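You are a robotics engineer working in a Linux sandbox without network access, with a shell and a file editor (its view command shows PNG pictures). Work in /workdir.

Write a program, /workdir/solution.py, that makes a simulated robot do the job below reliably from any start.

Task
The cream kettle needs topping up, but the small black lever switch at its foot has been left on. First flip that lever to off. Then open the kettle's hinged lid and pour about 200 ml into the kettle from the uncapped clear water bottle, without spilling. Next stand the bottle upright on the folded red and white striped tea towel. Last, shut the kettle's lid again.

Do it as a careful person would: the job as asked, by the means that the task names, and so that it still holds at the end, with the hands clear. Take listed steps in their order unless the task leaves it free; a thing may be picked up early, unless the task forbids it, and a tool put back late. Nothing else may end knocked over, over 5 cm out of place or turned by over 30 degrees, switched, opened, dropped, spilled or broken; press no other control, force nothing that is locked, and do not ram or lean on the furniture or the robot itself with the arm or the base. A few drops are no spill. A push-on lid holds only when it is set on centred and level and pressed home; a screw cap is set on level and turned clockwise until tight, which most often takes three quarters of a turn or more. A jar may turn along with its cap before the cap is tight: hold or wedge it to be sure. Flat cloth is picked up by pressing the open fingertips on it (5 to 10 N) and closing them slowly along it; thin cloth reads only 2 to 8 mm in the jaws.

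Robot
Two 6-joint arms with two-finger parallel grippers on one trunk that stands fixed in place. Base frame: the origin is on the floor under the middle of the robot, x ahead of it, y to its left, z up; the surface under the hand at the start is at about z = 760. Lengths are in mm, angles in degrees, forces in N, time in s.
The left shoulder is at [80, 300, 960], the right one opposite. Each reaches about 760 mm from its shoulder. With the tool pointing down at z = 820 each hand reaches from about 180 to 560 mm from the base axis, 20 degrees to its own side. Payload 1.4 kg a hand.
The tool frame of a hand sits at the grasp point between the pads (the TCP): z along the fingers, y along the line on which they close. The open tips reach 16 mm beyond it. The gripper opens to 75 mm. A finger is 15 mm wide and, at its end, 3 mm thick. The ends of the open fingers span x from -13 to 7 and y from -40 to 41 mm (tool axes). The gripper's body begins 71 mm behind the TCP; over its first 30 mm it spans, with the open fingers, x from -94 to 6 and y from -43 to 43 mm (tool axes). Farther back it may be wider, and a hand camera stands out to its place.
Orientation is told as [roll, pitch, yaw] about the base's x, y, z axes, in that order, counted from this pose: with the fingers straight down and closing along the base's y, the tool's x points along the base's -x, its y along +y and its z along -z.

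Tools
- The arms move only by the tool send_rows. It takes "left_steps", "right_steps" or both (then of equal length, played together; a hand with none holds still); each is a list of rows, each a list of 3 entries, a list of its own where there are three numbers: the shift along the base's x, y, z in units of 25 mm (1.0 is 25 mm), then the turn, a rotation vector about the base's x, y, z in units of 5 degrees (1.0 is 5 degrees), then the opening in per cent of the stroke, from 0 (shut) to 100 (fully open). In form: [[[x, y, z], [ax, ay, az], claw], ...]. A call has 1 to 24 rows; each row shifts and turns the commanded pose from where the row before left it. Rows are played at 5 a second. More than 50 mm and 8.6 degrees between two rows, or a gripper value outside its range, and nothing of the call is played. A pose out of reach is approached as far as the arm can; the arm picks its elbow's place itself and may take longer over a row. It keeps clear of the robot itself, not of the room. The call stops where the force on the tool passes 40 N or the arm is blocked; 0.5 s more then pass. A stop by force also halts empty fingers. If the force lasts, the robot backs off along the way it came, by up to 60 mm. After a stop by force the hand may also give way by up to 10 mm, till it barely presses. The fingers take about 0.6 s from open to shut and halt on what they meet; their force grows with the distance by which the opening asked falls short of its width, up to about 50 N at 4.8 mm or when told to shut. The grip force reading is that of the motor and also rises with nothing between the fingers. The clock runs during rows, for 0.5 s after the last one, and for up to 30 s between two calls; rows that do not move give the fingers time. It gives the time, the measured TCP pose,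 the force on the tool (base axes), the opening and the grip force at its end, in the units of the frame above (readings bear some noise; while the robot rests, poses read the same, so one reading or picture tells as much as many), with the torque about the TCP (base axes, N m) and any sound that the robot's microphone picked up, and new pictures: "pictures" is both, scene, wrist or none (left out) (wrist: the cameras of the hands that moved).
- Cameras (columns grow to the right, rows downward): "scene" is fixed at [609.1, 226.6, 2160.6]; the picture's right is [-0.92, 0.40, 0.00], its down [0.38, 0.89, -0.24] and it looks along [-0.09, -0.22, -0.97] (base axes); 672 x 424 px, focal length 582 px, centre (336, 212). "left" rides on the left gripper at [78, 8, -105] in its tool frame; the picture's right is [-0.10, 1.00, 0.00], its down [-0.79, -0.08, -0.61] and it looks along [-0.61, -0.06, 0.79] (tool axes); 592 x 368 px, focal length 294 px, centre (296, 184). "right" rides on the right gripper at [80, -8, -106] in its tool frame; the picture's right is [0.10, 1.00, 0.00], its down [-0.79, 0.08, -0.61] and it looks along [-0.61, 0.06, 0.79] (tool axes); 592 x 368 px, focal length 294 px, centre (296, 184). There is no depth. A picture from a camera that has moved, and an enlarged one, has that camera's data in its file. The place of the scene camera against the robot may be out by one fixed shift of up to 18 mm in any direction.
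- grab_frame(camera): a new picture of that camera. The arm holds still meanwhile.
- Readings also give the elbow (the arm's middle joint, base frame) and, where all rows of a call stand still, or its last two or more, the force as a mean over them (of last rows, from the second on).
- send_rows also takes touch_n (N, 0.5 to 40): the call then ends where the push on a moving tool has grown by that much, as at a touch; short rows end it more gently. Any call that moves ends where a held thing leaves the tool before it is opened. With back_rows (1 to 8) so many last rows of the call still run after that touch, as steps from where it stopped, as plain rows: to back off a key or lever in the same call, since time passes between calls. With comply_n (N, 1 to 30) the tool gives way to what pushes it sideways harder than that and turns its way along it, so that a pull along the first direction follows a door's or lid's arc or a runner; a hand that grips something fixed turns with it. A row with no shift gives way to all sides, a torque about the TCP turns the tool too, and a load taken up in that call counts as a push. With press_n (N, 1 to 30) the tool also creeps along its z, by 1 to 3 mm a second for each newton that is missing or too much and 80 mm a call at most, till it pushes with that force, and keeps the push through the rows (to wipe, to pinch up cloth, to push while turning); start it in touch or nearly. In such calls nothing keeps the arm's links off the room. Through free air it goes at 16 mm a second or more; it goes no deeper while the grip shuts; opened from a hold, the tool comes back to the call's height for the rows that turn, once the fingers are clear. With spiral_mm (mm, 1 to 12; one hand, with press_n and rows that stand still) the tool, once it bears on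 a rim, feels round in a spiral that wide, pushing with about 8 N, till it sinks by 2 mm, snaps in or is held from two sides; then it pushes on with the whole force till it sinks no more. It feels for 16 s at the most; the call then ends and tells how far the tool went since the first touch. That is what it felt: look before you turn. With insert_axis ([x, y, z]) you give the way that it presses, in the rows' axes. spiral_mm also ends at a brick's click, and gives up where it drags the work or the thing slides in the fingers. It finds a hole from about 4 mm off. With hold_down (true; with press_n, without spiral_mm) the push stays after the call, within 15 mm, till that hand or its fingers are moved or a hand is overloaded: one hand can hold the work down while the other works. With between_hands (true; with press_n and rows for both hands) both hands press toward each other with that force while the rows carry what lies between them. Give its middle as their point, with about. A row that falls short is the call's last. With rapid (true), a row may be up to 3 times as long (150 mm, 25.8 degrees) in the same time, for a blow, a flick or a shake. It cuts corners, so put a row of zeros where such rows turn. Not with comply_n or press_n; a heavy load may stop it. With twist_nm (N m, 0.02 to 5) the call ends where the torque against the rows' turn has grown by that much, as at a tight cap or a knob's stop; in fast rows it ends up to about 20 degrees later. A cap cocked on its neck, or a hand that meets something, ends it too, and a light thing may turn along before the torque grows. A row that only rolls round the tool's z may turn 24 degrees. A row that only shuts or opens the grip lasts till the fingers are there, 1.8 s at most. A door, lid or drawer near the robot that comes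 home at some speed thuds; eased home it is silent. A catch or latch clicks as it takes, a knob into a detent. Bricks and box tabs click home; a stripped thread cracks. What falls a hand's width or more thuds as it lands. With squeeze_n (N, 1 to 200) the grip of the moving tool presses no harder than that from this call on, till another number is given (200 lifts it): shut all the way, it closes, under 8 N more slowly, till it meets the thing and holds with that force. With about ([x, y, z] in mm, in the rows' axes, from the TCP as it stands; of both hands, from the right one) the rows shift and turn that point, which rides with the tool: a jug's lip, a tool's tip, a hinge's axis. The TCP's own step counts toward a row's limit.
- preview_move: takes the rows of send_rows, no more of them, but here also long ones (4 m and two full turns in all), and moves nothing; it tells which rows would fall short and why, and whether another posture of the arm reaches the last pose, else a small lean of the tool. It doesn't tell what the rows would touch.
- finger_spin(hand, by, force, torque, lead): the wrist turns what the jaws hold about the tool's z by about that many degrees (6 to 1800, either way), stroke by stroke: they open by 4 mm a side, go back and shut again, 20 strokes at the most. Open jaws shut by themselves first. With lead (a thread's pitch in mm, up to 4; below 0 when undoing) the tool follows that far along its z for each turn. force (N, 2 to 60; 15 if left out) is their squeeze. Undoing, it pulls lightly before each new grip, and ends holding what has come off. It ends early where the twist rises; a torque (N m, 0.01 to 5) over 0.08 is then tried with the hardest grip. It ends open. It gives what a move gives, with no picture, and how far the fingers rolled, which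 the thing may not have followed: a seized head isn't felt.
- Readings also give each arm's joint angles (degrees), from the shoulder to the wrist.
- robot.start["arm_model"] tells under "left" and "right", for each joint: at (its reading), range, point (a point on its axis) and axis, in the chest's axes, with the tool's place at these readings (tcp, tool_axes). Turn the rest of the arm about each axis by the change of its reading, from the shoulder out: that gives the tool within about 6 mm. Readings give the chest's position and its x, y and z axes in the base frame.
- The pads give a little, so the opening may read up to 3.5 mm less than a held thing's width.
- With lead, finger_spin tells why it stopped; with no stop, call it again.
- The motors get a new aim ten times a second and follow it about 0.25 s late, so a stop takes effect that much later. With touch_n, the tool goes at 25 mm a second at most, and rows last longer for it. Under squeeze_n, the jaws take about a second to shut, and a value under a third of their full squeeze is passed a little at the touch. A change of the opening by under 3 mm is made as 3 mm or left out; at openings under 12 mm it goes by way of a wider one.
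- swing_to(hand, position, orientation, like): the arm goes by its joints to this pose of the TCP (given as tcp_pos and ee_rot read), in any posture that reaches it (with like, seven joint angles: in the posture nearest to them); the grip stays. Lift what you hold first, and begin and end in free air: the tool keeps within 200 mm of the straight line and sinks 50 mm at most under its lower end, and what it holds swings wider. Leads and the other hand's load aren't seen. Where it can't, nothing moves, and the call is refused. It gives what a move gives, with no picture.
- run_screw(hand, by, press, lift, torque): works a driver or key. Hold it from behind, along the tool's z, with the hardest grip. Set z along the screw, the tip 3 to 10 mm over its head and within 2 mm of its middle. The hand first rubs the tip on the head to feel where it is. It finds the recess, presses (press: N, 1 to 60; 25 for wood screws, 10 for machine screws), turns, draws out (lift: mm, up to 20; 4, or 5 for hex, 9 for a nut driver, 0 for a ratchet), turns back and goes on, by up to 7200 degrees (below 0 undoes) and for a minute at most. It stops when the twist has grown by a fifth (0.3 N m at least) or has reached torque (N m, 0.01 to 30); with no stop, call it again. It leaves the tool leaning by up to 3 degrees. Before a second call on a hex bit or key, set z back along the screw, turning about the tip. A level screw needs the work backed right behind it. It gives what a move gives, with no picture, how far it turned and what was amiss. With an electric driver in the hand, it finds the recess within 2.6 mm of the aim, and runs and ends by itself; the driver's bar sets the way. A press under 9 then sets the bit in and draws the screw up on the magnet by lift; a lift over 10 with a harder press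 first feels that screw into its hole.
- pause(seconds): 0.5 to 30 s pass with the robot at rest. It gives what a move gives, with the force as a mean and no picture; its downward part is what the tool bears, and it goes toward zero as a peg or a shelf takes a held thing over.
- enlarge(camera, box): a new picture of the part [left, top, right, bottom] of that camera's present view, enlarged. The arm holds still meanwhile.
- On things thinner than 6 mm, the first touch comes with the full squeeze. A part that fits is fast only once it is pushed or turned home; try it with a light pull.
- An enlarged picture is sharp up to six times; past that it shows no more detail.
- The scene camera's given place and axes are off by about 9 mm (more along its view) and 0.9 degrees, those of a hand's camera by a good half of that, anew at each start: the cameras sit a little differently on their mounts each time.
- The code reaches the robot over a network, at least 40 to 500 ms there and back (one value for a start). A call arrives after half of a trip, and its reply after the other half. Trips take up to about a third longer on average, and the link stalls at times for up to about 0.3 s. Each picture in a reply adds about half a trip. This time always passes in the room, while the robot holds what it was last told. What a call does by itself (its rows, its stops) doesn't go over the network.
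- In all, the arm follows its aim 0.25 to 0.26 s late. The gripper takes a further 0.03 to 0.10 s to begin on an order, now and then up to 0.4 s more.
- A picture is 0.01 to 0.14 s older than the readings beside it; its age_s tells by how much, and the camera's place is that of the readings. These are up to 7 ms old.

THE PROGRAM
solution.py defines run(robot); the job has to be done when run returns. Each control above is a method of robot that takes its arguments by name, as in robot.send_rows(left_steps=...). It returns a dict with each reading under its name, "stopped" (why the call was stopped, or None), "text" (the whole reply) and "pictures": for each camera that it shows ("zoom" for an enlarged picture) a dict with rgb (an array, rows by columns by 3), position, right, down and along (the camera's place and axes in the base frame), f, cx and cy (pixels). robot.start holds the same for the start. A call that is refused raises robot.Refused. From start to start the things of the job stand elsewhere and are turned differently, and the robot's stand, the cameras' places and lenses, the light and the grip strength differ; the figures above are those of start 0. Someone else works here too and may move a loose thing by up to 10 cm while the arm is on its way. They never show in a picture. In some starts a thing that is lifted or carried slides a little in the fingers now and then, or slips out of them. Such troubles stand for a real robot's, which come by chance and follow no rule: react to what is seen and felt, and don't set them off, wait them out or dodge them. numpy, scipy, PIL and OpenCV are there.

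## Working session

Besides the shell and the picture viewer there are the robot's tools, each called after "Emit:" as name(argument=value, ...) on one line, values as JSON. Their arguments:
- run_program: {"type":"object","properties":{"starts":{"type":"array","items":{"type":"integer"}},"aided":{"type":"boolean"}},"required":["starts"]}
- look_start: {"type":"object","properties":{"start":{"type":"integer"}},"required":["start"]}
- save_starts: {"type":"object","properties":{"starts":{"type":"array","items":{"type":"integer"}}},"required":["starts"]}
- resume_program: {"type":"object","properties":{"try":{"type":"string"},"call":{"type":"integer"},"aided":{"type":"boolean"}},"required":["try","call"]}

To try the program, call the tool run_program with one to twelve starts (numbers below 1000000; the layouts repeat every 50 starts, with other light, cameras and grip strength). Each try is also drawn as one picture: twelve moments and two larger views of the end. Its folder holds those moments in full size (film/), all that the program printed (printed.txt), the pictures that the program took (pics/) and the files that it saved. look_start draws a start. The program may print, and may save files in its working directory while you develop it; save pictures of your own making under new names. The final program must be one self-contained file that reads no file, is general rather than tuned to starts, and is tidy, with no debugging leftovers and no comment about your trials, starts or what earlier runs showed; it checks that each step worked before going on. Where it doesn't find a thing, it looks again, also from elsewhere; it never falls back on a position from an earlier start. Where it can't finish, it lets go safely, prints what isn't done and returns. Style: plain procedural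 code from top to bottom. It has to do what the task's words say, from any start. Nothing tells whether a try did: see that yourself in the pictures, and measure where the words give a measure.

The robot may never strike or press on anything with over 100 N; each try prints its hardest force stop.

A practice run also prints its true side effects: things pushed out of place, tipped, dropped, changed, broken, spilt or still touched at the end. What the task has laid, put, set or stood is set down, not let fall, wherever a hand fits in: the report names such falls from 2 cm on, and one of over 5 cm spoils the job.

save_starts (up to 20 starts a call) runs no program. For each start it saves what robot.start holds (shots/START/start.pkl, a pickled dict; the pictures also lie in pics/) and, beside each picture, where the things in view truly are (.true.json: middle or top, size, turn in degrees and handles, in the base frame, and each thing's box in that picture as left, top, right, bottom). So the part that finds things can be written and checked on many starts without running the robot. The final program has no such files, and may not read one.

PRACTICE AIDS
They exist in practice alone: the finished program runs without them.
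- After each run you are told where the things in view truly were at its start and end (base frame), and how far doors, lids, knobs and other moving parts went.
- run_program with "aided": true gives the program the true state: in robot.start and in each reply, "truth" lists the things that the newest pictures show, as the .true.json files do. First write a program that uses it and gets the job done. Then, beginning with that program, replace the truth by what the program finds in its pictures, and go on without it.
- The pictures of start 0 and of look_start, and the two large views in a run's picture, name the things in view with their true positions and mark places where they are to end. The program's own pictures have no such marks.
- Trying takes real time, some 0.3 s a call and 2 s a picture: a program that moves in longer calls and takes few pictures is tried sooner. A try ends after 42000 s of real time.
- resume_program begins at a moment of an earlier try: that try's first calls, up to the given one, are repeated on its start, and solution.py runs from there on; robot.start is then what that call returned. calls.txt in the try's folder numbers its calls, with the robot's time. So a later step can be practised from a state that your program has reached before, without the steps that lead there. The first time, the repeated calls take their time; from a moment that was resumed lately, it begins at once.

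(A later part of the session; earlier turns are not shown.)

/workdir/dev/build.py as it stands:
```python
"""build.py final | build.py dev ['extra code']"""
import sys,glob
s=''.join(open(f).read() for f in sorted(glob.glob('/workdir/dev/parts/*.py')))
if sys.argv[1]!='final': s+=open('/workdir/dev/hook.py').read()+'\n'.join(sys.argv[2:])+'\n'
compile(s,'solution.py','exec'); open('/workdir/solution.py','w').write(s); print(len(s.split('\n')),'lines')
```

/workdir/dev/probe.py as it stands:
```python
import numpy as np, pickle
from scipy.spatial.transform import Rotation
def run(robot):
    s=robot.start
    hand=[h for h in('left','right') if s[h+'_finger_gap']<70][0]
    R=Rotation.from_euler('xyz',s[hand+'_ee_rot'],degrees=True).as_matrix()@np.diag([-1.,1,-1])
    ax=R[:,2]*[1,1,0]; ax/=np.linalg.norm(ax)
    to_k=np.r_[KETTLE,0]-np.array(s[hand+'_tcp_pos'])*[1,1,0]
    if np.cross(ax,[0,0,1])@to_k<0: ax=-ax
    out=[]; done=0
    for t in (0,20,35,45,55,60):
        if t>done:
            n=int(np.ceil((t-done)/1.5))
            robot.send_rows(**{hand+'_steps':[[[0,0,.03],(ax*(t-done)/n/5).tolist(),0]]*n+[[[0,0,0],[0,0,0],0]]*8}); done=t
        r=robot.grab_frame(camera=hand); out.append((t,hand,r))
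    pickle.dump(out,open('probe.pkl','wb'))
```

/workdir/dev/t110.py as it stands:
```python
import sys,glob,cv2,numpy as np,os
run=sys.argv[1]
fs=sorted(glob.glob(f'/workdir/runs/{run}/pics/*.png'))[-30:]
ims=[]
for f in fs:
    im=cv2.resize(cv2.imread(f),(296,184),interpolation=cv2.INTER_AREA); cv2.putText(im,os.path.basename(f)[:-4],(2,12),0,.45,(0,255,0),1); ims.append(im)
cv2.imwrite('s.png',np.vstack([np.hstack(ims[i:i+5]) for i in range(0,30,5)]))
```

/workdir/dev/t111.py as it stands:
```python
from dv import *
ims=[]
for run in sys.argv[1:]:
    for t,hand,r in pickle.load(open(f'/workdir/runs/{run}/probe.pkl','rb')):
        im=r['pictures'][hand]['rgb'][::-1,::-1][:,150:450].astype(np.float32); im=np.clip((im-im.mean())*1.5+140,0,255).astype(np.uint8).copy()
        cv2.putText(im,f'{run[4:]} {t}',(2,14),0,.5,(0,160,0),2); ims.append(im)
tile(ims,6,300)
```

Emit:
run_program(starts=[13043,14046,15047,16044,17045,18003])

```text
start 13043: the program ran to its end; ended at 736 s after 311 calls; force stops 0; side effects: none; picture: runs/055_start13043/film.png
truly, at the start (base frame, mm): kettle switch middle [504.0, -65.0, 789.0], turned to 14.0 degrees (shut 0.0, open 14.0); kettle lid middle [601.0, -13.0, 975.0], turned to -0.0 degrees (shut 0.0, open 82.0); water bottle middle [431.0, 211.0, 866.0], turned 163.0 degrees; kettle middle [600.0, -41.0, 874.0], turned -90.0 degrees; folded tea towel middle [304.0, -61.0, 768.0], turned -86.0 degrees; dial middle [430.0, -350.0, 808.0], turned to 0.0 degrees (shut 0.0, open 355.0); kitchen timer middle [430.0, -350.0, 777.0], turned -90.0 degrees; lid middle [350.0, -250.0, 766.0], turned -90.0 degrees; coffee jar middle [300.0, -400.0, 841.0], turned -90.0 degrees; sponge middle [540.0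, -410.0, 776.0]; teaspoon middle [490.0, -120.0, 767.0], turned -78.0 degrees; creased handkerchief middle [668.0, 347.0, 777.0], its own corners [[526.0, 485.0, 778.0], [528.0, 226.0, 780.0], [793.0, 220.0, 777.0], [791.0, 479.0, 781.0]], 100% lying open; table ironing board middle [665.0, 350.0, 768.0], turned -90.0 degrees; spray bottle middle [670.0, -410.0, 895.0], turned -80.0 degrees; kettle base middle [600.0, -10.0, 771.0], turned -90.0 degrees; desk fan speed dial middle [797.0, -323.0, 807.0], turned to 0.0 degrees (shut 0.0, open 120.0)
truly, at the end (base frame, mm): kettle switch middle [503.0, -64.0, 798.0], turned to 0.0 degrees (shut 0.0, open 14.0); kettle lid middle [601.0, -12.0, 975.0], turned to -0.0 degrees (shut 0.0, open 82.0); water bottle middle [307.0, -57.0, 883.0], turned -174.0 degrees; kettle middle [600.0, -40.0, 874.0], turned -90.0 degrees; folded tea towel middle [304.0, -61.0, 768.0], turned -86.0 degrees; lid middle [300.0, -400.0, 913.0], turned -90.0 degrees; coffee jar middle [300.0, -400.0, 841.0], turned -90.0 degrees; dial middle [430.0, -350.0, 808.0], turned to 0.0 degrees (shut 0.0, open 355.0); lid middle [350.0, -250.0, 766.0], turned -90.0 degrees; kitchen timer middle [430.0, -350.0, 777.0], turned -90.0 degrees; spray bottle trigger middle [664.0, -374.0, 985.0], turned to -0.0 degrees (shut 0.0, open 20.0); sponge middle [540.0, -410.0, 776.0]; teaspoon middle [490.0, -120.0, 767.0], turned -78.0 degrees
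truly, parts that move: kettle switch turns from 0 (shut) to 14 (open) degrees: 14 at the start, -0 to 14 on the way, 0 at the end; kettle lid turns from 0 (shut) to 82 (open) degrees: -0 at the start, -0 to 82 on the way, -0 at the end; dial turns from 0 (shut) to 355 (open) degrees: 0 at the start, 0 to 0 on the way, 0 at the end; desk fan speed dial turns from 0 (shut) to 120 (open) degrees: 0 at the start, 0 to 0 on the way, 0 at the end; desk fan vanes turns from 0 (shut) to 180 (open) degrees: 0 at the start, 0 to 0 on the way, 0 at the end; spray bottle trigger turns from 0 (shut) to 20 (open) degrees: -0 at the start, -0 to -0 on the way, -0 at the end
Done; about 194 ml were poured.

start 14046: the program ran to its end; ended at 735 s after 318 calls; force stops 0; side effects: none; picture: runs/055_start14046/film.png
truly, at the start (base frame, mm): kettle switch middle [604.0, -115.0, 789.0], turned to 14.0 degrees (shut 0.0, open 14.0); kettle lid middle [701.0, -63.0, 975.0], turned to -0.0 degrees (shut 0.0, open 82.0); water bottle middle [520.0, 255.0, 866.0], turned -21.0 degrees; kettle middle [700.0, -91.0, 874.0], turned -90.0 degrees; folded tea towel middle [397.0, -107.0, 768.0], turned -99.0 degrees; lid middle [450.0, -300.0, 766.0], turned -90.0 degrees; lid middle [400.0, -450.0, 913.0], turned -90.0 degrees; coffee jar middle [400.0, -450.0, 841.0], turned -90.0 degrees; dial middle [530.0, -400.0, 808.0], turned to 0.0 degrees (shut 0.0, open 355.0); kitchen timer middle [530.0, -400.0, 777.0], turned -90.0 degrees; teaspoon middle [590.0, -170.0, 767.0], turned -78.0 degrees; sponge middle [640.0, -460.0, 776.0]; table ironing board middle [765.0, 300.0, 768.0], turned -90.0 degrees; creased handkerchief middle [768.0, 297.0, 777.0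], its own corners [[626.0, 435.0, 778.0], [628.0, 176.0, 780.0], [893.0, 170.0, 777.0], [891.0, 429.0, 781.0]], 100% lying open; kettle base middle [700.0, -60.0, 771.0], turned -90.0 degrees; spray bottle middle [770.0, -460.0, 895.0], turned -80.0 degrees
truly, at the end (base frame, mm): kettle switch middle [605.0, -112.0, 798.0], turned to 0.0 degrees (shut 0.0, open 14.0); kettle lid middle [702.0, -61.0, 975.0], turned to -0.0 degrees (shut 0.0, open 82.0); water bottle middle [392.0, -106.0, 883.0], turned -6.0 degrees; kettle middle [701.0, -89.0, 874.0], turned -91.0 degrees; folded tea towel middle [397.0, -107.0, 768.0], turned -99.0 degrees; lid middle [400.0, -450.0, 913.0], turned -90.0 degrees; coffee jar middle [400.0, -450.0, 841.0], turned -90.0 degrees; lid middle [450.0, -300.0, 766.0], turned -90.0 degrees; dial middle [530.0, -400.0, 808.0], turned to 0.0 degrees (shut 0.0, open 355.0); kitchen timer middle [530.0, -400.0, 777.0], turned -90.0 degrees; teaspoon middle [590.0, -170.0, 767.0], turned -78.0 degrees
truly, parts that move: kettle switch turns from 0 (shut) to 14 (open) degrees: 14 at the start, -0 to 14 on the way, 0 at the end; kettle lid turns from 0 (shut) to 82 (open) degrees: -0 at the start, -0 to 82 on the way, -0 at the end; dial turns from 0 (shut) to 355 (open) degrees: 0 at the start, 0 to 0 on the way, 0 at the end; spray bottle trigger turns from 0 (shut) to 20 (open) degrees: -0 at the start, -0 to -0 on the way, -0 at the end; desk fan speed dial turns from 0 (shut) to 120 (open) degrees: 0 at the start, 0 to 0 on the way, 0 at the end; desk fan vanes turns from 0 (shut) to 180 (open) degrees: 0 at the start, 0 to 0 on the way, 0 at the end
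Done; about 190 ml were poured.

start 15047: the program ran to its end; ended at 713 s after 316 calls; force stops 0; side effects: none; picture: runs/055_start15047/film.png
truly, at the start (base frame, mm): kettle switch middle [554.0, -165.0, 789.0], turned to 14.0 degrees (shut 0.0, open 14.0); kettle lid middle [651.0, -113.0, 975.0], turned to -0.0 degrees (shut 0.0, open 82.0); water bottle middle [415.0, -6.0, 866.0], turned 71.0 degrees; kettle middle [650.0, -141.0, 874.0], turned -90.0 degrees; folded tea towel middle [327.0, -175.0, 768.0], turned -125.0 degrees; lid middle [400.0, -350.0, 766.0], turned -90.0 degrees; dial middle [480.0, -450.0, 808.0], turned to 0.0 degrees (shut 0.0, open 355.0); teaspoon middle [540.0, -220.0, 767.0], turned -78.0 degrees; kitchen timer middle [480.0, -450.0, 777.0], turned -90.0 degrees; lid middle [350.0, -500.0, 913.0], turned -90.0 degrees; coffee jar middle [350.0, -500.0, 841.0], turned -90.0 degrees; sponge middle [590.0, -510.0, 776.0]; kettle base middle [650.0, -110.0, 771.0], turned -90.0 degrees; table ironing board middle [715.0, 250.0, 768.0], turned -90.0 degrees; creased handkerchief middle [718.0, 247.0, 777.0], its own corners [[576.0, 385.0, 778.0], [578.0, 126.0, 780.0], [843.0, 120.0, 777.0], [841.0, 379.0, 781.0]], 100% lying open; mobile phone middle [575.0, 575.0, 765.0], turned 76.0 degrees
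truly, at the end (base frame, mm): kettle switch middle [555.0, -165.0, 798.0], turned to 0.0 degrees (shut 0.0, open 14.0); kettle lid middle [652.0, -113.0, 975.0], turned to -0.0 degrees (shut 0.0, open 82.0); water bottle middle [329.0, -179.0, 883.0], turned 95.0 degrees; kettle middle [652.0, -141.0, 874.0], turned -90.0 degrees; folded tea towel middle [327.0, -175.0, 768.0], turned -125.0 degrees; lid middle [350.0, -500.0, 913.0], turned -90.0 degrees; coffee jar middle [350.0, -500.0, 841.0], turned -90.0 degrees; lid middle [400.0, -350.0, 766.0], turned -90.0 degrees; dial middle [480.0, -450.0, 808.0], turned to 0.0 degrees (shut 0.0, open 355.0); kitchen timer middle [480.0, -450.0, 777.0], turned -90.0 degrees; teaspoon middle [540.0, -220.0, 767.0], turned -78.0 degrees
truly, parts that move: kettle switch turns from 0 (shut) to 14 (open) degrees: 14 at the start, -0 to 14 on the way, 0 at the end; kettle lid turns from 0 (shut) to 82 (open) degrees: -0 at the start, -0 to 82 on the way, -0 at the end; dial turns from 0 (shut) to 355 (open) degrees: 0 at the start, 0 to 0 on the way, 0 at the end; spray bottle trigger turns from 0 (shut) to 20 (open) degrees: -0 at the start, -0 to -0 on the way, -0 at the end; desk fan vanes turns from 0 (shut) to 180 (open) degrees: 0 at the start, 0 to 0 on the way, 0 at the end; desk fan speed dial turns from 0 (shut) to 120 (open) degrees: 0 at the start, 0 to 0 on the way, 0 at the end
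Done; about 209 ml were poured.

start 16044: the program ran to its end; ended at 933 s after 426 calls; force stops 0; side effects: none; picture: runs/055_start16044/film.png
truly, at the start (base frame, mm): kettle switch middle [685.0, -43.0, 789.0], turned to 14.0 degrees (shut 0.0, open 14.0); kettle lid middle [717.0, 62.0, 975.0], turned to -0.0 degrees (shut 0.0, open 82.0); water bottle middle [327.0, 53.0, 866.0], turned 3.0 degrees; kettle middle [736.0, 41.0, 874.0], turned -45.0 degrees; folded tea towel middle [479.0, -142.0, 768.0], turned -128.0 degrees; creased handkerchief middle [510.0, 364.0, 777.0], its own corners [[312.0, 361.0, 778.0], [496.0, 179.0, 780.0], [688.0, 363.0, 777.0], [503.0, 545.0, 781.0]], 100% lying open; table ironing board middle [506.0, 364.0, 768.0], turned -45.0 degrees; lid middle [707.0, -283.0, 766.0], turned -45.0 degrees; iron heat dial middle [583.0, 640.0, 853.0], turned to 0.0 degrees (shut 0.0, open 270.0); iron middle [573.0, 650.0, 850.0], turned -45.0 degrees; coffee jar middle [778.0, -424.0, 841.0], turned -45.0 degrees; teaspoon middle [714.0, -92.0, 767.0], turned -33.0 degrees; silicone iron rest middle [573.0, 651.0, 767.0], turned -45.0 degrees; kettle base middle [714.0, 64.0, 771.0], turned -45.0 degrees; iron cord middle [792.0, 439.0, 777.0]; dial middle [834.0, -297.0, 808.0], turned to 0.0 degrees (shut 0.0, open 355.0)
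truly, at the end (base frame, mm): kettle switch middle [693.0, -39.0, 798.0], turned to 0.0 degrees (shut 0.0, open 14.0); kettle lid middle [721.0, 68.0, 975.0], turned to -0.0 degrees (shut 0.0, open 82.0); water bottle middle [480.0, -144.0, 883.0], turned 30.0 degrees; kettle middle [741.0, 48.0, 874.0], turned -43.0 degrees; folded tea towel middle [479.0, -142.0, 768.0], turned -128.0 degrees; creased handkerchief middle [510.0, 364.0, 777.0], its own corners [[312.0, 361.0, 778.0], [496.0, 179.0, 780.0], [688.0, 363.0, 777.0], [503.0, 545.0, 781.0]], 100% lying open; table ironing board middle [506.0, 364.0, 768.0], turned -45.0 degrees
truly, parts that move: kettle switch turns from 0 (shut) to 14 (open) degrees: 14 at the start, -0 to 14 on the way, 0 at the end; kettle lid turns from 0 (shut) to 82 (open) degrees: -0 at the start, -0 to 82 on the way, -0 at the end; iron heat dial turns from 0 (shut) to 270 (open) degrees: 0 at the start, 0 to 0 on the way, 0 at the end; dial turns from 0 (shut) to 355 (open) degrees: 0 at the start, 0 to 0 on the way, 0 at the end; spray bottle trigger turns from 0 (shut) to 20 (open) degrees: -0 at the start, -0 to -0 on the way, -0 at the end; desk fan vanes turns from 0 (shut) to 180 (open) degrees: 0 at the start, 0 to 0 on the way, 0 at the end; desk fan speed dial turns from 0 (shut) to 120 (open) degrees: 0 at the start, 0 to 0 on the way, 0 at the end
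Done; about 222 ml were poured.

start 17045: the program ran to its end; ended at 919 s after 388 calls; force stops 0; side effects: none; picture: runs/055_start17045/film.png
truly, at the start (base frame, mm): kettle switch middle [685.0, -43.0, 789.0], turned to 14.0 degrees (shut 0.0, open 14.0); kettle lid middle [717.0, 62.0, 975.0], turned to -0.0 degrees (shut 0.0, open 82.0); water bottle middle [354.0, -28.0, 866.0], turned -179.0 degrees; kettle middle [736.0, 41.0, 874.0], turned -45.0 degrees; folded tea towel middle [493.0, -165.0, 768.0], turned -53.0 degrees; creased handkerchief middle [510.0, 364.0, 777.0], its own corners [[312.0, 361.0, 778.0], [496.0, 179.0, 780.0], [688.0, 363.0, 777.0], [503.0, 545.0, 781.0]], 100% lying open; table ironing board middle [506.0, 364.0, 768.0], turned -45.0 degrees; mobile phone middle [177.0, 495.0, 765.0], turned 121.0 degrees; lid middle [707.0, -283.0, 766.0], turned -45.0 degrees; iron middle [573.0, 650.0, 850.0], turned -45.0 degrees; lid middle [778.0, -424.0, 913.0], turned -45.0 degrees; coffee jar middle [778.0, -424.0, 841.0], turned -45.0 degrees; teaspoon middle [714.0, -92.0, 767.0], turned -33.0 degrees; silicone iron rest middle [573.0, 651.0, 767.0], turned -45.0 degrees; grey charging lead middle [350.0, 695.0, 782.0]; kettle base middle [714.0, 64.0, 771.0], turned -45.0 degrees
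truly, at the end (base frame, mm): kettle switch middle [699.0, -51.0, 798.0], turned to 0.0 degrees (shut 0.0, open 14.0); kettle lid middle [717.0, 58.0, 975.0], turned to -0.0 degrees (shut 0.0, open 82.0); water bottle middle [484.0, -154.0, 883.0], turned -160.0 degrees; kettle middle [739.0, 41.0, 874.0], turned -38.0 degrees; folded tea towel middle [493.0, -165.0, 768.0], turned -53.0 degrees; mobile phone middle [177.0, 495.0, 765.0], turned 121.0 degrees; creased handkerchief middle [510.0, 364.0, 777.0], its own corners [[312.0, 361.0, 778.0], [496.0, 179.0, 780.0], [688.0, 363.0, 777.0], [503.0, 545.0, 781.0]], 100% lying open; table ironing board middle [506.0, 364.0, 768.0], turned -45.0 degrees; power bank middle [99.0, 559.0, 771.0], turned 153.0 degrees
truly, parts that move: kettle switch turns from 0 (shut) to 14 (open) degrees: 14 at the start, -0 to 14 on the way, 0 at the end; kettle lid turns from 0 (shut) to 82 (open) degrees: -0 at the start, -0 to 82 on the way, -0 at the end; dial turns from 0 (shut) to 355 (open) degrees: 0 at the start, 0 to 0 on the way, 0 at the end; spray bottle trigger turns from 0 (shut) to 20 (open) degrees: -0 at the start, -0 to -0 on the way, -0 at the end; desk fan vanes turns from 0 (shut) to 180 (open) degrees: 0 at the start, 0 to 0 on the way, 0 at the end; desk fan speed dial turns from 0 (shut) to 120 (open) degrees: 0 at the start, 0 to 0 on the way, 0 at the end
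Done; about 202 ml were poured.

start 18003: the program ran to its end; ended at 1073 s after 479 calls; force stops 0; side effects: none; picture: runs/055_start18003/film.png
truly, at the start (base frame, mm): kettle switch middle [438.0, 346.0, 789.0], turned to 14.0 degrees (shut 0.0, open 14.0); kettle lid middle [470.0, 450.0, 975.0], turned to -0.0 degrees (shut 0.0, open 82.0); water bottle middle [161.0, 554.0, 866.0], turned 39.0 degrees; kettle middle [489.0, 430.0, 874.0], turned -45.0 degrees; folded tea towel middle [234.0, 209.0, 768.0], turned 51.0 degrees; teaspoon middle [467.0, 297.0, 767.0], turned -33.0 degrees; kettle base middle [467.0, 453.0, 771.0], turned -45.0 degrees; lid middle [460.0, 106.0, 766.0], turned -45.0 degrees; lid middle [530.0, -35.0, 913.0], turned -45.0 degrees; coffee jar middle [530.0, -35.0, 841.0], turned -45.0 degrees; dial middle [587.0, 92.0, 808.0], turned to 0.0 degrees (shut 0.0, open 355.0); kitchen timer middle [587.0, 92.0, 777.0], turned -45.0 degrees; kettle cord middle [581.0, 569.0, 791.0]; sponge middle [707.0, 127.0, 776.0]; spray bottle trigger middle [769.0, 240.0, 985.0], turned to -0.0 degrees (shut 0.0, open 20.0); spray bottle middle [799.0, 219.0, 895.0], turned -35.0 degrees
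truly, at the end (base frame, mm): kettle switch middle [439.0, 344.0, 798.0], turned to 0.0 degrees (shut 0.0, open 14.0); kettle lid middle [470.0, 450.0, 975.0], turned to -0.0 degrees (shut 0.0, open 82.0); water bottle middle [273.0, 193.0, 883.0], turned -159.0 degrees; kettle middle [489.0, 430.0, 874.0], turned -44.0 degrees; folded tea towel middle [234.0, 209.0, 768.0], turned 51.0 degrees; teaspoon middle [467.0, 297.0, 767.0], turned -33.0 degrees; lid middle [530.0, -35.0, 913.0], turned -45.0 degrees; kettle base middle [467.0, 453.0, 771.0], turned -45.0 degrees; lid middle [460.0, 106.0, 766.0], turned -45.0 degrees; coffee jar middle [530.0, -35.0, 841.0], turned -45.0 degrees; dial middle [587.0, 92.0, 808.0], turned to 0.0 degrees (shut 0.0, open 355.0)
truly, parts that move: kettle switch turns from 0 (shut) to 14 (open) degrees: 14 at the start, -0 to 14 on the way, 0 at the end; kettle lid turns from 0 (shut) to 82 (open) degrees: -0 at the start, -0 to 81.8 on the way, -0 at the end; dial turns from 0 (shut) to 355 (open) degrees: 0 at the start, 0 to 0 on the way, 0 at the end; spray bottle trigger turns from 0 (shut) to 20 (open) degrees: -0 at the start, -0 to -0 on the way, -0 at the end; desk fan speed dial turns from 0 (shut) to 120 (open) degrees: 0 at the start, 0 to 0 on the way, 0 at the end; desk fan vanes turns from 0 (shut) to 180 (open) degrees: 0 at the start, 0 to 0 on the way, 0 at the end; iron heat dial turns from 0 (shut) to 270 (open) degrees: 0 at the start, 0 to 0 on the way, 0 at the end
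Done; about 178 ml were poured.
```

View /workdir/runs/055_start18003/film.png

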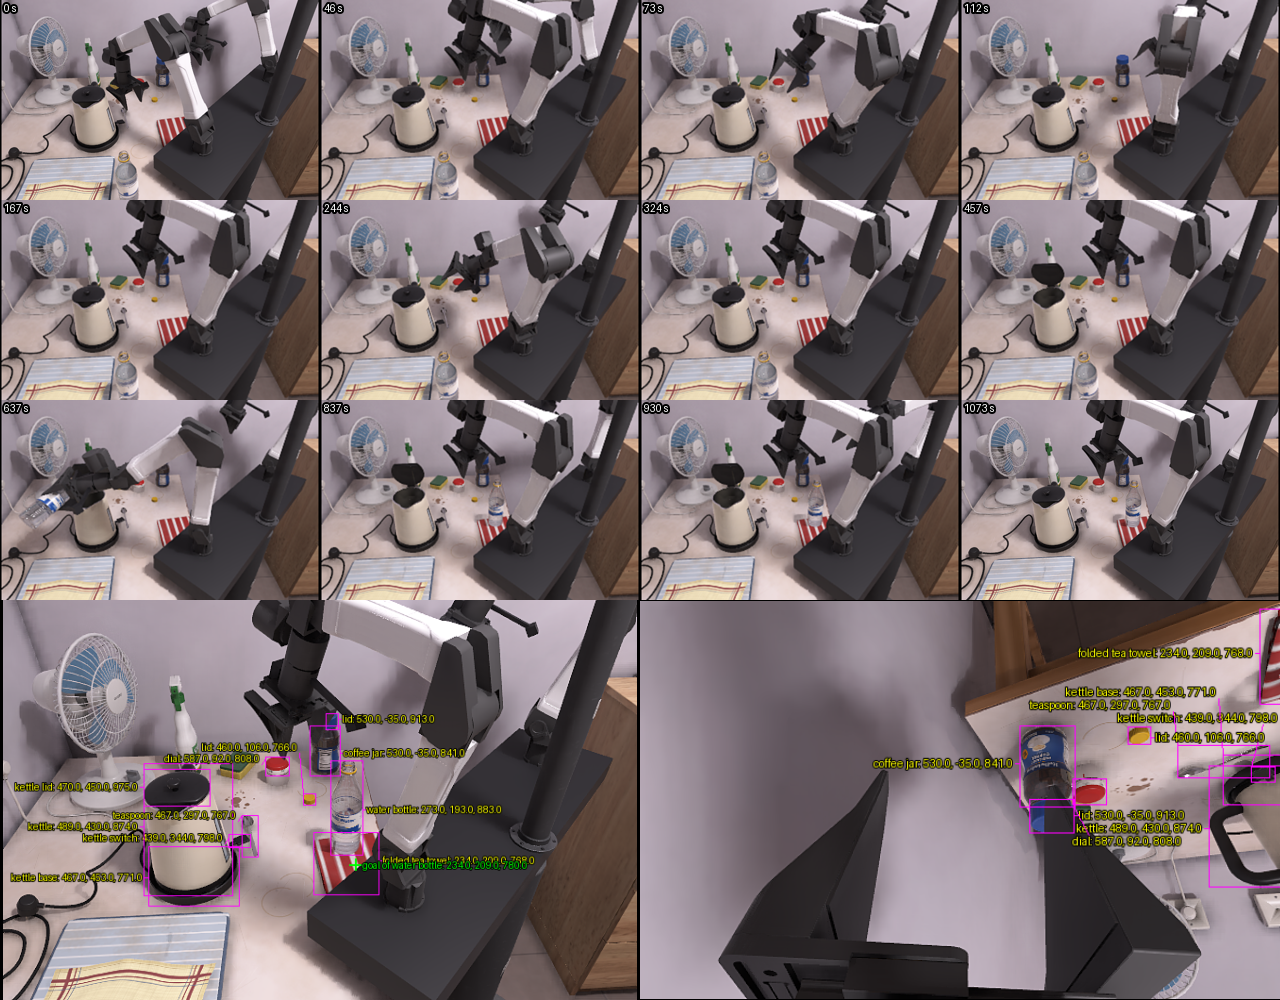

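```bash
cd /workdir/dev; grep -v send_rows ../runs/055_start18003/calls.txt | awk '$1>200{printf "%s:%s ",$1,substr($4,1,4)}'; echo; python3 t110.py 055_start18003; grep -E "plan_bottle|weigh|tip |set_down|find " ../runs/048_start103/out.txt ../runs/043_start53/out.txt | cut -c9-190
```

```text
218:grab 219:enla 223:grab 224:enla 228:grab 230:grab 243:grab 244:enla 246:grab 249:grab 252:grab 257:grab 261:grab 264:grab 276:grab 294:grab 311:grab 328:grab 331:grab 336:grab 344:grab 349:grab 354:grab 355:enla 358:grab 360:grab 363:grab 370:grab 375:grab 379:grab 380:enla 384:grab 387:grab 390:grab 397:grab 399:grab 409:grab 414:grab 418:grab 419:enla 422:grab 427:grab 430:grab 437:grab 442:grab 446:grab 447:enla 450:grab 451:enla 454:grab 477:grab 478:enla 
048_start103/out.txt: 37-226   334 find bottle [158.3 549.3 760. ] true None
048_start103/out.txt:226-229   342 find towel [239.3 213.8 777. ] true None
048_start103/out.txt:247-253   429 find bottle [158.7 555.7 760. ] true None
048_start103/out.txt:273-279   480 find bottle [157.2 554.2 760. ] true None
048_start103/out.txt:312-318   577 find bottle [157.5 554.3 760. ] true None
048_start103/out.txt:318-318   577 plan_bottle ('left', array([75.1,  0. , 39.5]), array([282.8,  75. ,  75. ]))
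048_start103/out.txt:322-331   607 weigh 29
048_start103/out.txt:359-368   680 weigh 480
048_start103/out.txt:369-371   687 tip 3.0->55.0->55.0 is 54.4 lip [ 23.6 -15.3 310.5] None real 8
048_start103/out.txt:372-373   691 tip 58.4->75.2->75.2 is 75.1 lip [ 24.5 -13.  295.9] None real 75
048_start103/out.txt:373-374   696 tip 76.6->88.6->82.6 is 82.6 lip [ 24.6 -12.8 285. ] None real 449
048_start103/out.txt:374-376   703 tip 78.2->73.9->0.0 is 0.9 lip [111.6 -69.9 364.6] None real 7
048_start103/out.txt:376-385   722 weigh 343
048_start103/out.txt:386-388   729 tip 3.0->55.0->55.0 is 54.2 lip [ 26.  -15.8 310.6] None real 7
048_start103/out.txt:389-390   734 tip 59.5->81.8->81.8 is 82.0 lip [ 23.8 -13.7 292.4] None real 32
048_start103/out.txt:390-391   740 tip 82.6->89.6->83.6 is 83.5 lip [ 25.3 -12.5 282.6] None real 297
048_start103/out.txt:391-393   747 tip 79.1->74.7->0.0 is 0.6 lip [110.7 -70.7 364.8] None real 8
048_start103/out.txt:394-403   767 weigh 276
048_start103/out.txt:404-409   783 find towel [231.7 194.2 777. ] true None
048_start103/out.txt:409-419   808 set_down [267.4 170.  777.2] foot [265.4 172.7 777. ]
048_start103/out.txt:422-427   831 find towel [231.8 194.1 777. ] true None
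048_start103/out.txt:449-458   891 set_down [231.5 195.2 775.1] foot [231.8 194.1 777. ]
048_start103/out.txt:462-467   918 find towel [232.4 195.9 777. ] true None
048_start103/out.txt:471-475   937 find bottle [229.4 190.7 777. ] true None
043_start53/out.txt: 39- 47   107 find bottle [159.1 550.7 760. ] true None
043_start53/out.txt: 47- 50   115 find towel [241.5 211.5 777. ] true None
043_start53/out.txt: 66- 74   201 find bottle [158.5 554.8 760. ] true None
043_start53/out.txt: 94-102   262 find bottle [158.6 554.3 760. ] true None
043_start53/out.txt:138-146   377 find bottle [159.5 554.7 760. ] true None
043_start53/out.txt:146-146   377 plan_bottle ('left', array([75.1,  0. , 39.5]), array([282.5,  75. ,  75. ]))
043_start53/out.txt:150-159   408 weigh 39
043_start53/out.txt:186-195   486 weigh 492
043_start53/out.txt:196-198   493 tip 3.0->55.0->55.0 is 54.3 lip [ 24.9 -14.3 311.3] None real 8
043_start53/out.txt:199-200   498 tip 58.3->75.1->75.1 is 74.7 lip [ 25.2 -13.2 296.4] None real 78
043_start53/out.txt:200-201   503 tip 76.5->88.8->82.8 is 82.8 lip [ 25.  -11.9 285.9] None real 621
043_start53/out.txt:201-203   510 tip 78.5->74.1->0.0 is 1.4 lip [111.9 -68.  363.1] None real 9
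043_start53/out.txt:203-212   530 weigh 330
043_start53/out.txt:213-215   538 tip 3.0->55.0->55.0 is 54.3 lip [ 27.5 -14.3 312.3] None real 8
043_start53/out.txt:216-217   543 tip 59.6->82.8->82.8 is 82.8 lip [ 25.1 -13.5 289.4] None real 38
043_start53/out.txt:217-218   548 tip 83.4->88.8->82.8 is 83.1 lip [ 25.6 -13.  287.1] None real 308
043_start53/out.txt:218-220   555 tip 78.7->74.3->0.0 is 1.0 lip [110.5 -67.1 365.4] None real 8
043_start53/out.txt:221-230   577 weigh 289
043_start53/out.txt:231-236   593 find towel [231.7 198.1 777. ] true None
043_start53/out.txt:236-247   622 set_down [277.2 166.7 777.9] foot [275.9 170.7 777. ]
043_start53/out.txt:249-255   645 find towel [229.8 198.7 777. ] true None
043_start53/out.txt:279-283   709 find bottle [257.2 147.5 777. ] true None
043_start53/out.txt:283-292   735 find towel [240.1 215.4 777. ] true None
043_start53/out.txt:314-324   798 set_down [242.4 218.8 779.7] foot [240.1 215.4 777. ]
043_start53/out.txt:328-333   825 find towel [231.7 194.5 777. ] true None
043_start53/out.txt:337-341   845 find bottle [240.5 209.  777. ] true None
```

View /workdir/dev/s.png

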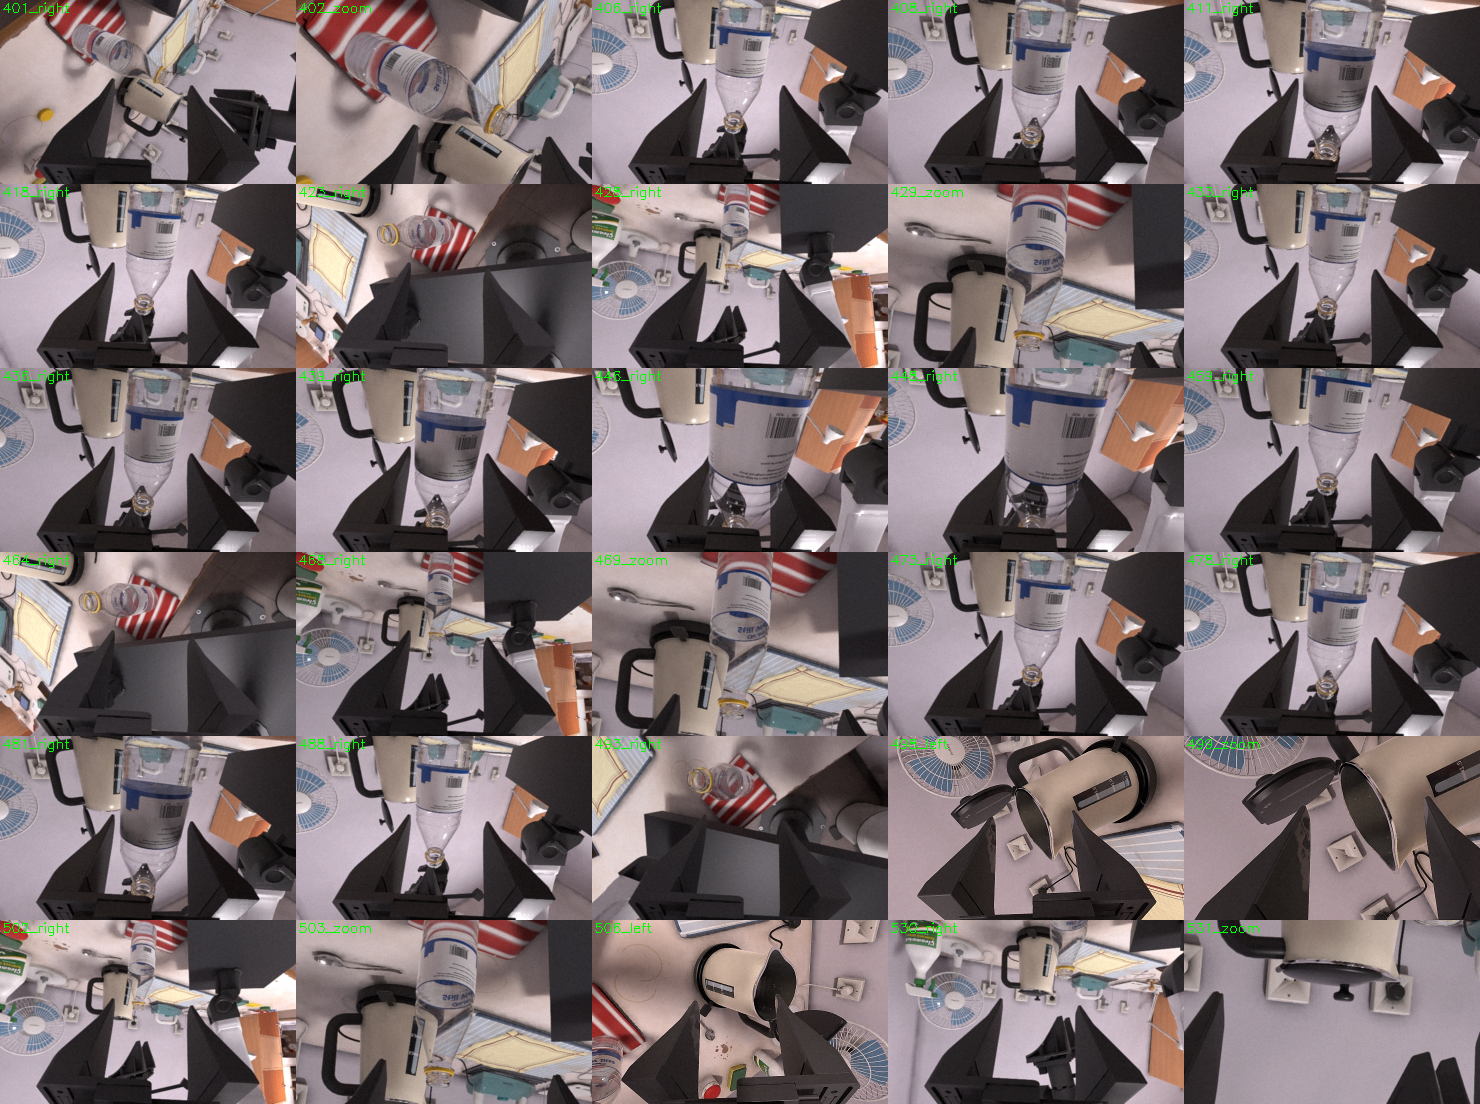

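```bash
cd /workdir/dev; (echo "KETTLE=(467,453)"; cat probe.py) > ../solution.py
```

```text
(no output)
```

Emit:
resume_program(try="055_start18003", call=328)

```text
start 18003: the program ran to its end; ended at 734 s after 11 calls; force stops 0; side effects: water tipped; water is still touched; picture: runs/056_start18003/film.png
truly, at the start (base frame, mm): kettle switch middle [438.0, 346.0, 789.0], turned to 14.0 degrees (shut 0.0, open 14.0); kettle lid middle [470.0, 450.0, 975.0], turned to -0.0 degrees (shut 0.0, open 82.0); water bottle middle [161.0, 554.0, 866.0], turned 39.0 degrees; kettle middle [489.0, 430.0, 874.0], turned -45.0 degrees; folded tea towel middle [234.0, 209.0, 768.0], turned 51.0 degrees; teaspoon middle [467.0, 297.0, 767.0], turned -33.0 degrees; kettle base middle [467.0, 453.0, 771.0], turned -45.0 degrees; lid middle [460.0, 106.0, 766.0], turned -45.0 degrees; lid middle [530.0, -35.0, 913.0], turned -45.0 degrees; coffee jar middle [530.0, -35.0, 841.0], turned -45.0 degrees; dial middle [587.0, 92.0, 808.0], turned to 0.0 degrees (shut 0.0, open 355.0); kitchen timer middle [587.0, 92.0, 777.0], turned -45.0 degrees; kettle cord middle [581.0, 569.0, 791.0]; sponge middle [707.0, 127.0, 776.0]; spray bottle trigger middle [769.0, 240.0, 985.0], turned to -0.0 degrees (shut 0.0, open 20.0); spray bottle middle [799.0, 219.0, 895.0], turned -35.0 degrees
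truly, at the end (base frame, mm): kettle switch middle [439.0, 345.0, 798.0], turned to 0.0 degrees (shut 0.0, open 14.0); kettle lid middle [505.0, 416.0, 1032.0], turned to 81.7 degrees (shut 0.0, open 82.0); water bottle middle [429.0, 591.0, 1022.0], turned -75.0 degrees; kettle middle [489.0, 431.0, 874.0], turned -44.0 degrees; folded tea towel middle [234.0, 209.0, 768.0], turned 51.0 degrees; kettle cord middle [581.0, 569.0, 791.0]; kettle base middle [467.0, 453.0, 771.0], turned -45.0 degrees; kettle plug middle [605.0, 725.0, 781.0], turned -43.0 degrees; creased handkerchief middle [262.0, 753.0, 777.0], its own corners [[64.0, 750.0, 778.0], [249.0, 568.0, 780.0], [441.0, 752.0, 777.0], [256.0, 934.0, 781.0]], 100% lying open; table ironing board middle [258.0, 753.0, 768.0], turned -45.0 degrees; iron cord middle [545.0, 828.0, 777.0]; lid middle [530.0, -35.0, 913.0], turned -45.0 degrees; teaspoon middle [467.0, 297.0, 767.0], turned -33.0 degrees; coffee jar middle [530.0, -35.0, 841.0], turned -45.0 degrees
truly, parts that move: kettle switch turns from 0 (shut) to 14 (open) degrees: 14 at the start, -0 to 14 on the way, 0 at the end; kettle lid turns from 0 (shut) to 82 (open) degrees: -0 at the start, -0 to 81.8 on the way, 81.7 at the end; dial turns from 0 (shut) to 355 (open) degrees: 0 at the start, 0 to 0 on the way, 0 at the end; spray bottle trigger turns from 0 (shut) to 20 (open) degrees: -0 at the start, -0 to -0 on the way, -0 at the end; desk fan speed dial turns from 0 (shut) to 120 (open) degrees: 0 at the start, 0 to 0 on the way, 0 at the end; desk fan vanes turns from 0 (shut) to 180 (open) degrees: 0 at the start, 0 to 0 on the way, 0 at the end
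```

```bash
cd /workdir/dev; export OMP_NUM_THREADS=1; python3 t111.py 056_start18003; python3 build.py dev "$(cat gl.txt)"
```

```text
1881 lines
```

View /workdir/dev/s.png

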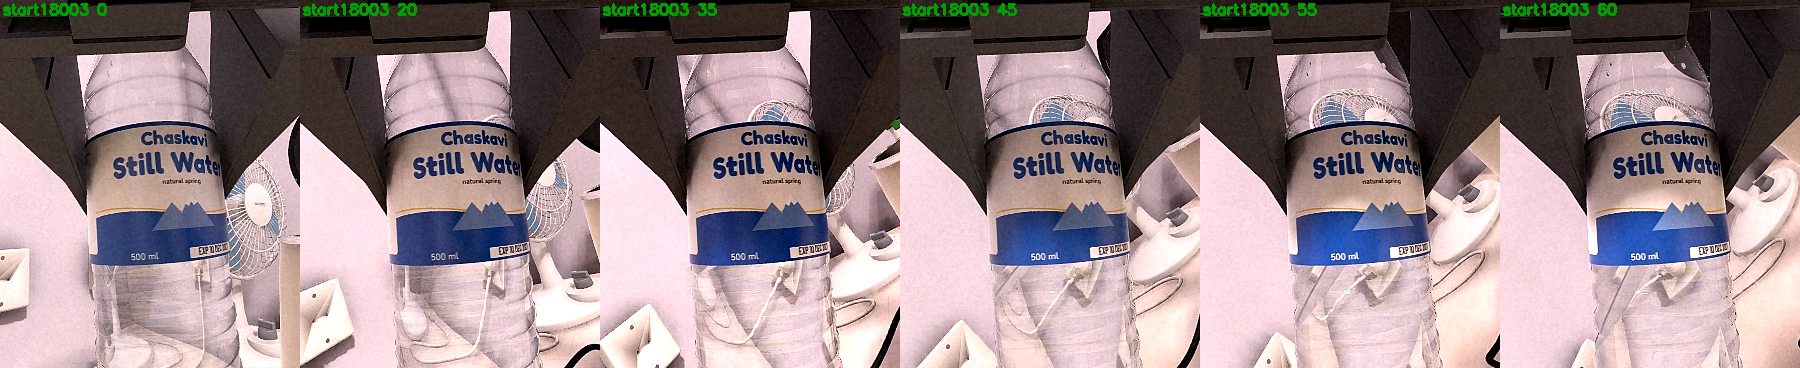

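Emit:
run_program(starts=[18003,19003], aided=true)

```text
start 18003: the program ran to its end; ended at 1115 s after 543 calls; force stops 0; side effects: none; picture: runs/057_start18003/film.png
truly, at the start (base frame, mm): kettle switch middle [438.0, 346.0, 789.0], turned to 14.0 degrees (shut 0.0, open 14.0); kettle lid middle [470.0, 450.0, 975.0], turned to -0.0 degrees (shut 0.0, open 82.0); water bottle middle [161.0, 554.0, 866.0], turned 39.0 degrees; kettle middle [489.0, 430.0, 874.0], turned -45.0 degrees; folded tea towel middle [234.0, 209.0, 768.0], turned 51.0 degrees; teaspoon middle [467.0, 297.0, 767.0], turned -33.0 degrees; kettle base middle [467.0, 453.0, 771.0], turned -45.0 degrees; lid middle [460.0, 106.0, 766.0], turned -45.0 degrees; lid middle [530.0, -35.0, 913.0], turned -45.0 degrees; coffee jar middle [530.0, -35.0, 841.0], turned -45.0 degrees; dial middle [587.0, 92.0, 808.0], turned to 0.0 degrees (shut 0.0, open 355.0); kitchen timer middle [587.0, 92.0, 777.0], turned -45.0 degrees; kettle cord middle [581.0, 569.0, 791.0]; sponge middle [707.0, 127.0, 776.0]; spray bottle trigger middle [769.0, 240.0, 985.0], turned to -0.0 degrees (shut 0.0, open 20.0); spray bottle middle [799.0, 219.0, 895.0], turned -35.0 degrees
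truly, at the end (base frame, mm): kettle switch middle [440.0, 343.0, 798.0], turned to 0.0 degrees (shut 0.0, open 14.0); kettle lid middle [470.0, 449.0, 975.0], turned to -0.0 degrees (shut 0.0, open 82.0); water bottle middle [231.0, 185.0, 883.0], turned -165.0 degrees; kettle middle [490.0, 429.0, 874.0], turned -44.0 degrees; folded tea towel middle [234.0, 209.0, 768.0], turned 51.0 degrees; teaspoon middle [467.0, 297.0, 767.0], turned -33.0 degrees; lid middle [530.0, -35.0, 913.0], turned -45.0 degrees; kettle base middle [467.0, 453.0, 771.0], turned -45.0 degrees; lid middle [460.0, 106.0, 766.0], turned -45.0 degrees; coffee jar middle [530.0, -35.0, 841.0], turned -45.0 degrees
truly, parts that move: kettle switch turns from 0 (shut) to 14 (open) degrees: 14 at the start, -0 to 14 on the way, 0 at the end; kettle lid turns from 0 (shut) to 82 (open) degrees: -0 at the start, -0 to 82 on the way, -0 at the end; dial turns from 0 (shut) to 355 (open) degrees: 0 at the start, 0 to 0 on the way, 0 at the end; spray bottle trigger turns from 0 (shut) to 20 (open) degrees: -0 at the start, -0 to -0 on the way, -0 at the end; desk fan speed dial turns from 0 (shut) to 120 (open) degrees: 0 at the start, 0 to 0 on the way, 0 at the end; desk fan vanes turns from 0 (shut) to 180 (open) degrees: 0 at the start, 0 to 0 on the way, 0 at the end; iron heat dial turns from 0 (shut) to 270 (open) degrees: 0 at the start, 0 to 0 on the way, 0 at the end
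Done; about 183 ml were poured.

start 19003: the program ran to its end; ended at 959 s after 441 calls; force stops 0; side effects: none; picture: runs/057_start19003/film.png
truly, at the start (base frame, mm): kettle switch middle [438.0, 346.0, 789.0], turned to 14.0 degrees (shut 0.0, open 14.0); kettle lid middle [470.0, 450.0, 975.0], turned to -0.0 degrees (shut 0.0, open 82.0); water bottle middle [161.0, 554.0, 866.0], turned 39.0 degrees; kettle middle [489.0, 430.0, 874.0], turned -45.0 degrees; folded tea towel middle [234.0, 209.0, 768.0], turned 51.0 degrees; teaspoon middle [467.0, 297.0, 767.0], turned -33.0 degrees; kettle base middle [467.0, 453.0, 771.0], turned -45.0 degrees; lid middle [460.0, 106.0, 766.0], turned -45.0 degrees; lid middle [530.0, -35.0, 913.0], turned -45.0 degrees; coffee jar middle [530.0, -35.0, 841.0], turned -45.0 degrees; dial middle [587.0, 92.0, 808.0], turned to 0.0 degrees (shut 0.0, open 355.0); kitchen timer middle [587.0, 92.0, 777.0], turned -45.0 degrees; kettle cord middle [581.0, 569.0, 791.0]; sponge middle [707.0, 127.0, 776.0]; spray bottle trigger middle [769.0, 240.0, 985.0], turned to -0.0 degrees (shut 0.0, open 20.0); spray bottle middle [799.0, 219.0, 895.0], turned -35.0 degrees
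truly, at the end (base frame, mm): kettle switch middle [441.0, 343.0, 798.0], turned to 0.0 degrees (shut 0.0, open 14.0); kettle lid middle [471.0, 449.0, 975.0], turned to -0.0 degrees (shut 0.0, open 82.0); water bottle middle [231.0, 200.0, 883.0], turned -143.0 degrees; kettle middle [491.0, 429.0, 874.0], turned -44.0 degrees; folded tea towel middle [234.0, 209.0, 768.0], turned 51.0 degrees; teaspoon middle [467.0, 297.0, 767.0], turned -33.0 degrees; lid middle [530.0, -35.0, 913.0], turned -45.0 degrees; kettle base middle [467.0, 453.0, 771.0], turned -45.0 degrees; lid middle [460.0, 106.0, 766.0], turned -45.0 degrees; coffee jar middle [530.0, -35.0, 841.0], turned -45.0 degrees
truly, parts that move: kettle switch turns from 0 (shut) to 14 (open) degrees: 14 at the start, -0 to 14 on the way, 0 at the end; kettle lid turns from 0 (shut) to 82 (open) degrees: -0 at the start, -0 to 81.8 on the way, -0 at the end; dial turns from 0 (shut) to 355 (open) degrees: 0 at the start, 0 to 0 on the way, 0 at the end; spray bottle trigger turns from 0 (shut) to 20 (open) degrees: -0 at the start, -0 to -0 on the way, -0 at the end; desk fan speed dial turns from 0 (shut) to 120 (open) degrees: 0 at the start, 0 to 0 on the way, 0 at the end; desk fan vanes turns from 0 (shut) to 180 (open) degrees: 0 at the start, 0 to 0 on the way, 0 at the end; iron heat dial turns from 0 (shut) to 270 (open) degrees: 0 at the start, 0 to 0 on the way, 0 at the end
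Done; about 218 ml were poured.
```

```bash
cd /workdir/dev; cp final_v1.py ../solution.py; for r in ../runs/057*; do echo == $r; sed -n '/fill_kettle/,/stand_bottle/p' $r/out.txt | cut -c1-190 | head -50; grep -E "weigh" $r/out.txt | tr '\n' ' '; done
```

```text
== ../runs/057_start18003
337-445   882 fill_kettle =====
445-450   898 find towel [232.3 196.9 777. ] true [234.0, 209.0, 768.0]
453-454   912 check_hold [79.6  1.2 48.8] [-50.7  -0.7 -26.6] Berr [ 2.1 -6.   0.8] tilt 0.9/2 gap 57.4
450-461   926 set_down [272.6 169.6 777.2] foot [271.3 172.5 777. ]
461-462   926 sight_bottle True Berr [ 0.8 -3.   0.5] tilt 0.0/0
464-470   950 find towel [230.  197.1 777. ] true [234.0, 209.0, 768.0]
476-477   967 sight_bottle True Berr [1.6 1.4 0.3] tilt 0.0/0
479-480   970 sight_bottle True Berr [2.6 2.7 1.4] tilt 0.0/0
481-482   973 sight_bottle True Berr [1.9 2.2 1.4] tilt 0.0/0
484-485   978 set_fingers (57.7, 9.3)
485-486   980 set_fingers (56.6, 13.9)
490-491   989 check_hold [98.5  0.6 13.1] [-56.   -0.3 -12.2] Berr [ 3.1  1.4 -1.4] tilt 0.4/1 gap 56.6
492-493   992 check_hold [98.4  0.9 13.7] [-56.   -0.  -12.1] Berr [ 1.1  2.2 -0.4] tilt 0.1/1 gap 56.6
   MOVED 499 water bottle [231.0, 196.0, 883.0] [231.0, 186.0, 883.0] 0
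491-500  1006 set_down [230.7 199.8 778.2] foot [230.  197.1 777. ]
500-501  1006 sight_bottle True Berr [1.7 2.8 0.9] tilt 0.0/0
504-509  1033 find towel [232.7 197.4 777. ] true [234.0, 209.0, 768.0]
445-509  1033 stand_bottle =====
347-356   675 weigh 30 381-390   746 weigh 466 398-407   790 weigh 305 416-425   835 weigh 291 435-444   882 weigh 284 == ../runs/057_start19003
250-343   708 fill_kettle =====
343-348   724 find towel [232.7 195.  777. ] true [234.0, 209.0, 768.0]
351-352   739 check_hold [77.2  1.4 39.1] [-51.4  -0.3 -25.4] Berr [ 3.2 -4.3  1.6] tilt 1.1/1 gap 56.9
348-359   753 set_down [267.8 169.1 777.5] foot [266.5 173.6 777. ]
359-360   753 sight_bottle True Berr [-0.9 -6.7  1.3] tilt 0.0/0
362-367   778 find towel [231.9 194.4 777. ] true [234.0, 209.0, 768.0]
375-376   802 sight_bottle True Berr [ 2.2  3.2 -0.9] tilt 0.0/0
378-379   805 sight_bottle True Berr [ 1.4  3.3 -1. ] tilt 0.0/0
381-382   809 sight_bottle True Berr [ 2.1  3.2 -1.1] tilt 0.0/0
383-384   814 set_fingers (57.3, 9.1)
384-385   815 set_fingers (56.6, 13.7)
388-389   824 check_hold [107.6   0.7   8.2] [-56.1  -0.3 -11.6] Berr [ 3.4  1.5 -5.1] tilt 0.4/4 gap 55.8
390-391   826 check_hold [107.7   0.6   8.1] [-56.1  -0.2 -11.6] Berr [ 2.6  0.6 -5.2] tilt 0.5/4 gap 55.8
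389-398   842 set_down [231.8 194.7 774. ] foot [231.9 194.4 777. ]
398-399   842 sight_bottle True Berr [ 0.6  1.6 -1.6] tilt 0.0/0
402-408   873 find towel [229.4 195.6 777. ] true [234.0, 209.0, 768.0]
343-408   873 stand_bottle =====
260-269   536 weigh 37 296-305   614 weigh 481 314-323   660 weigh 311 333-342   708 weigh 263 
```

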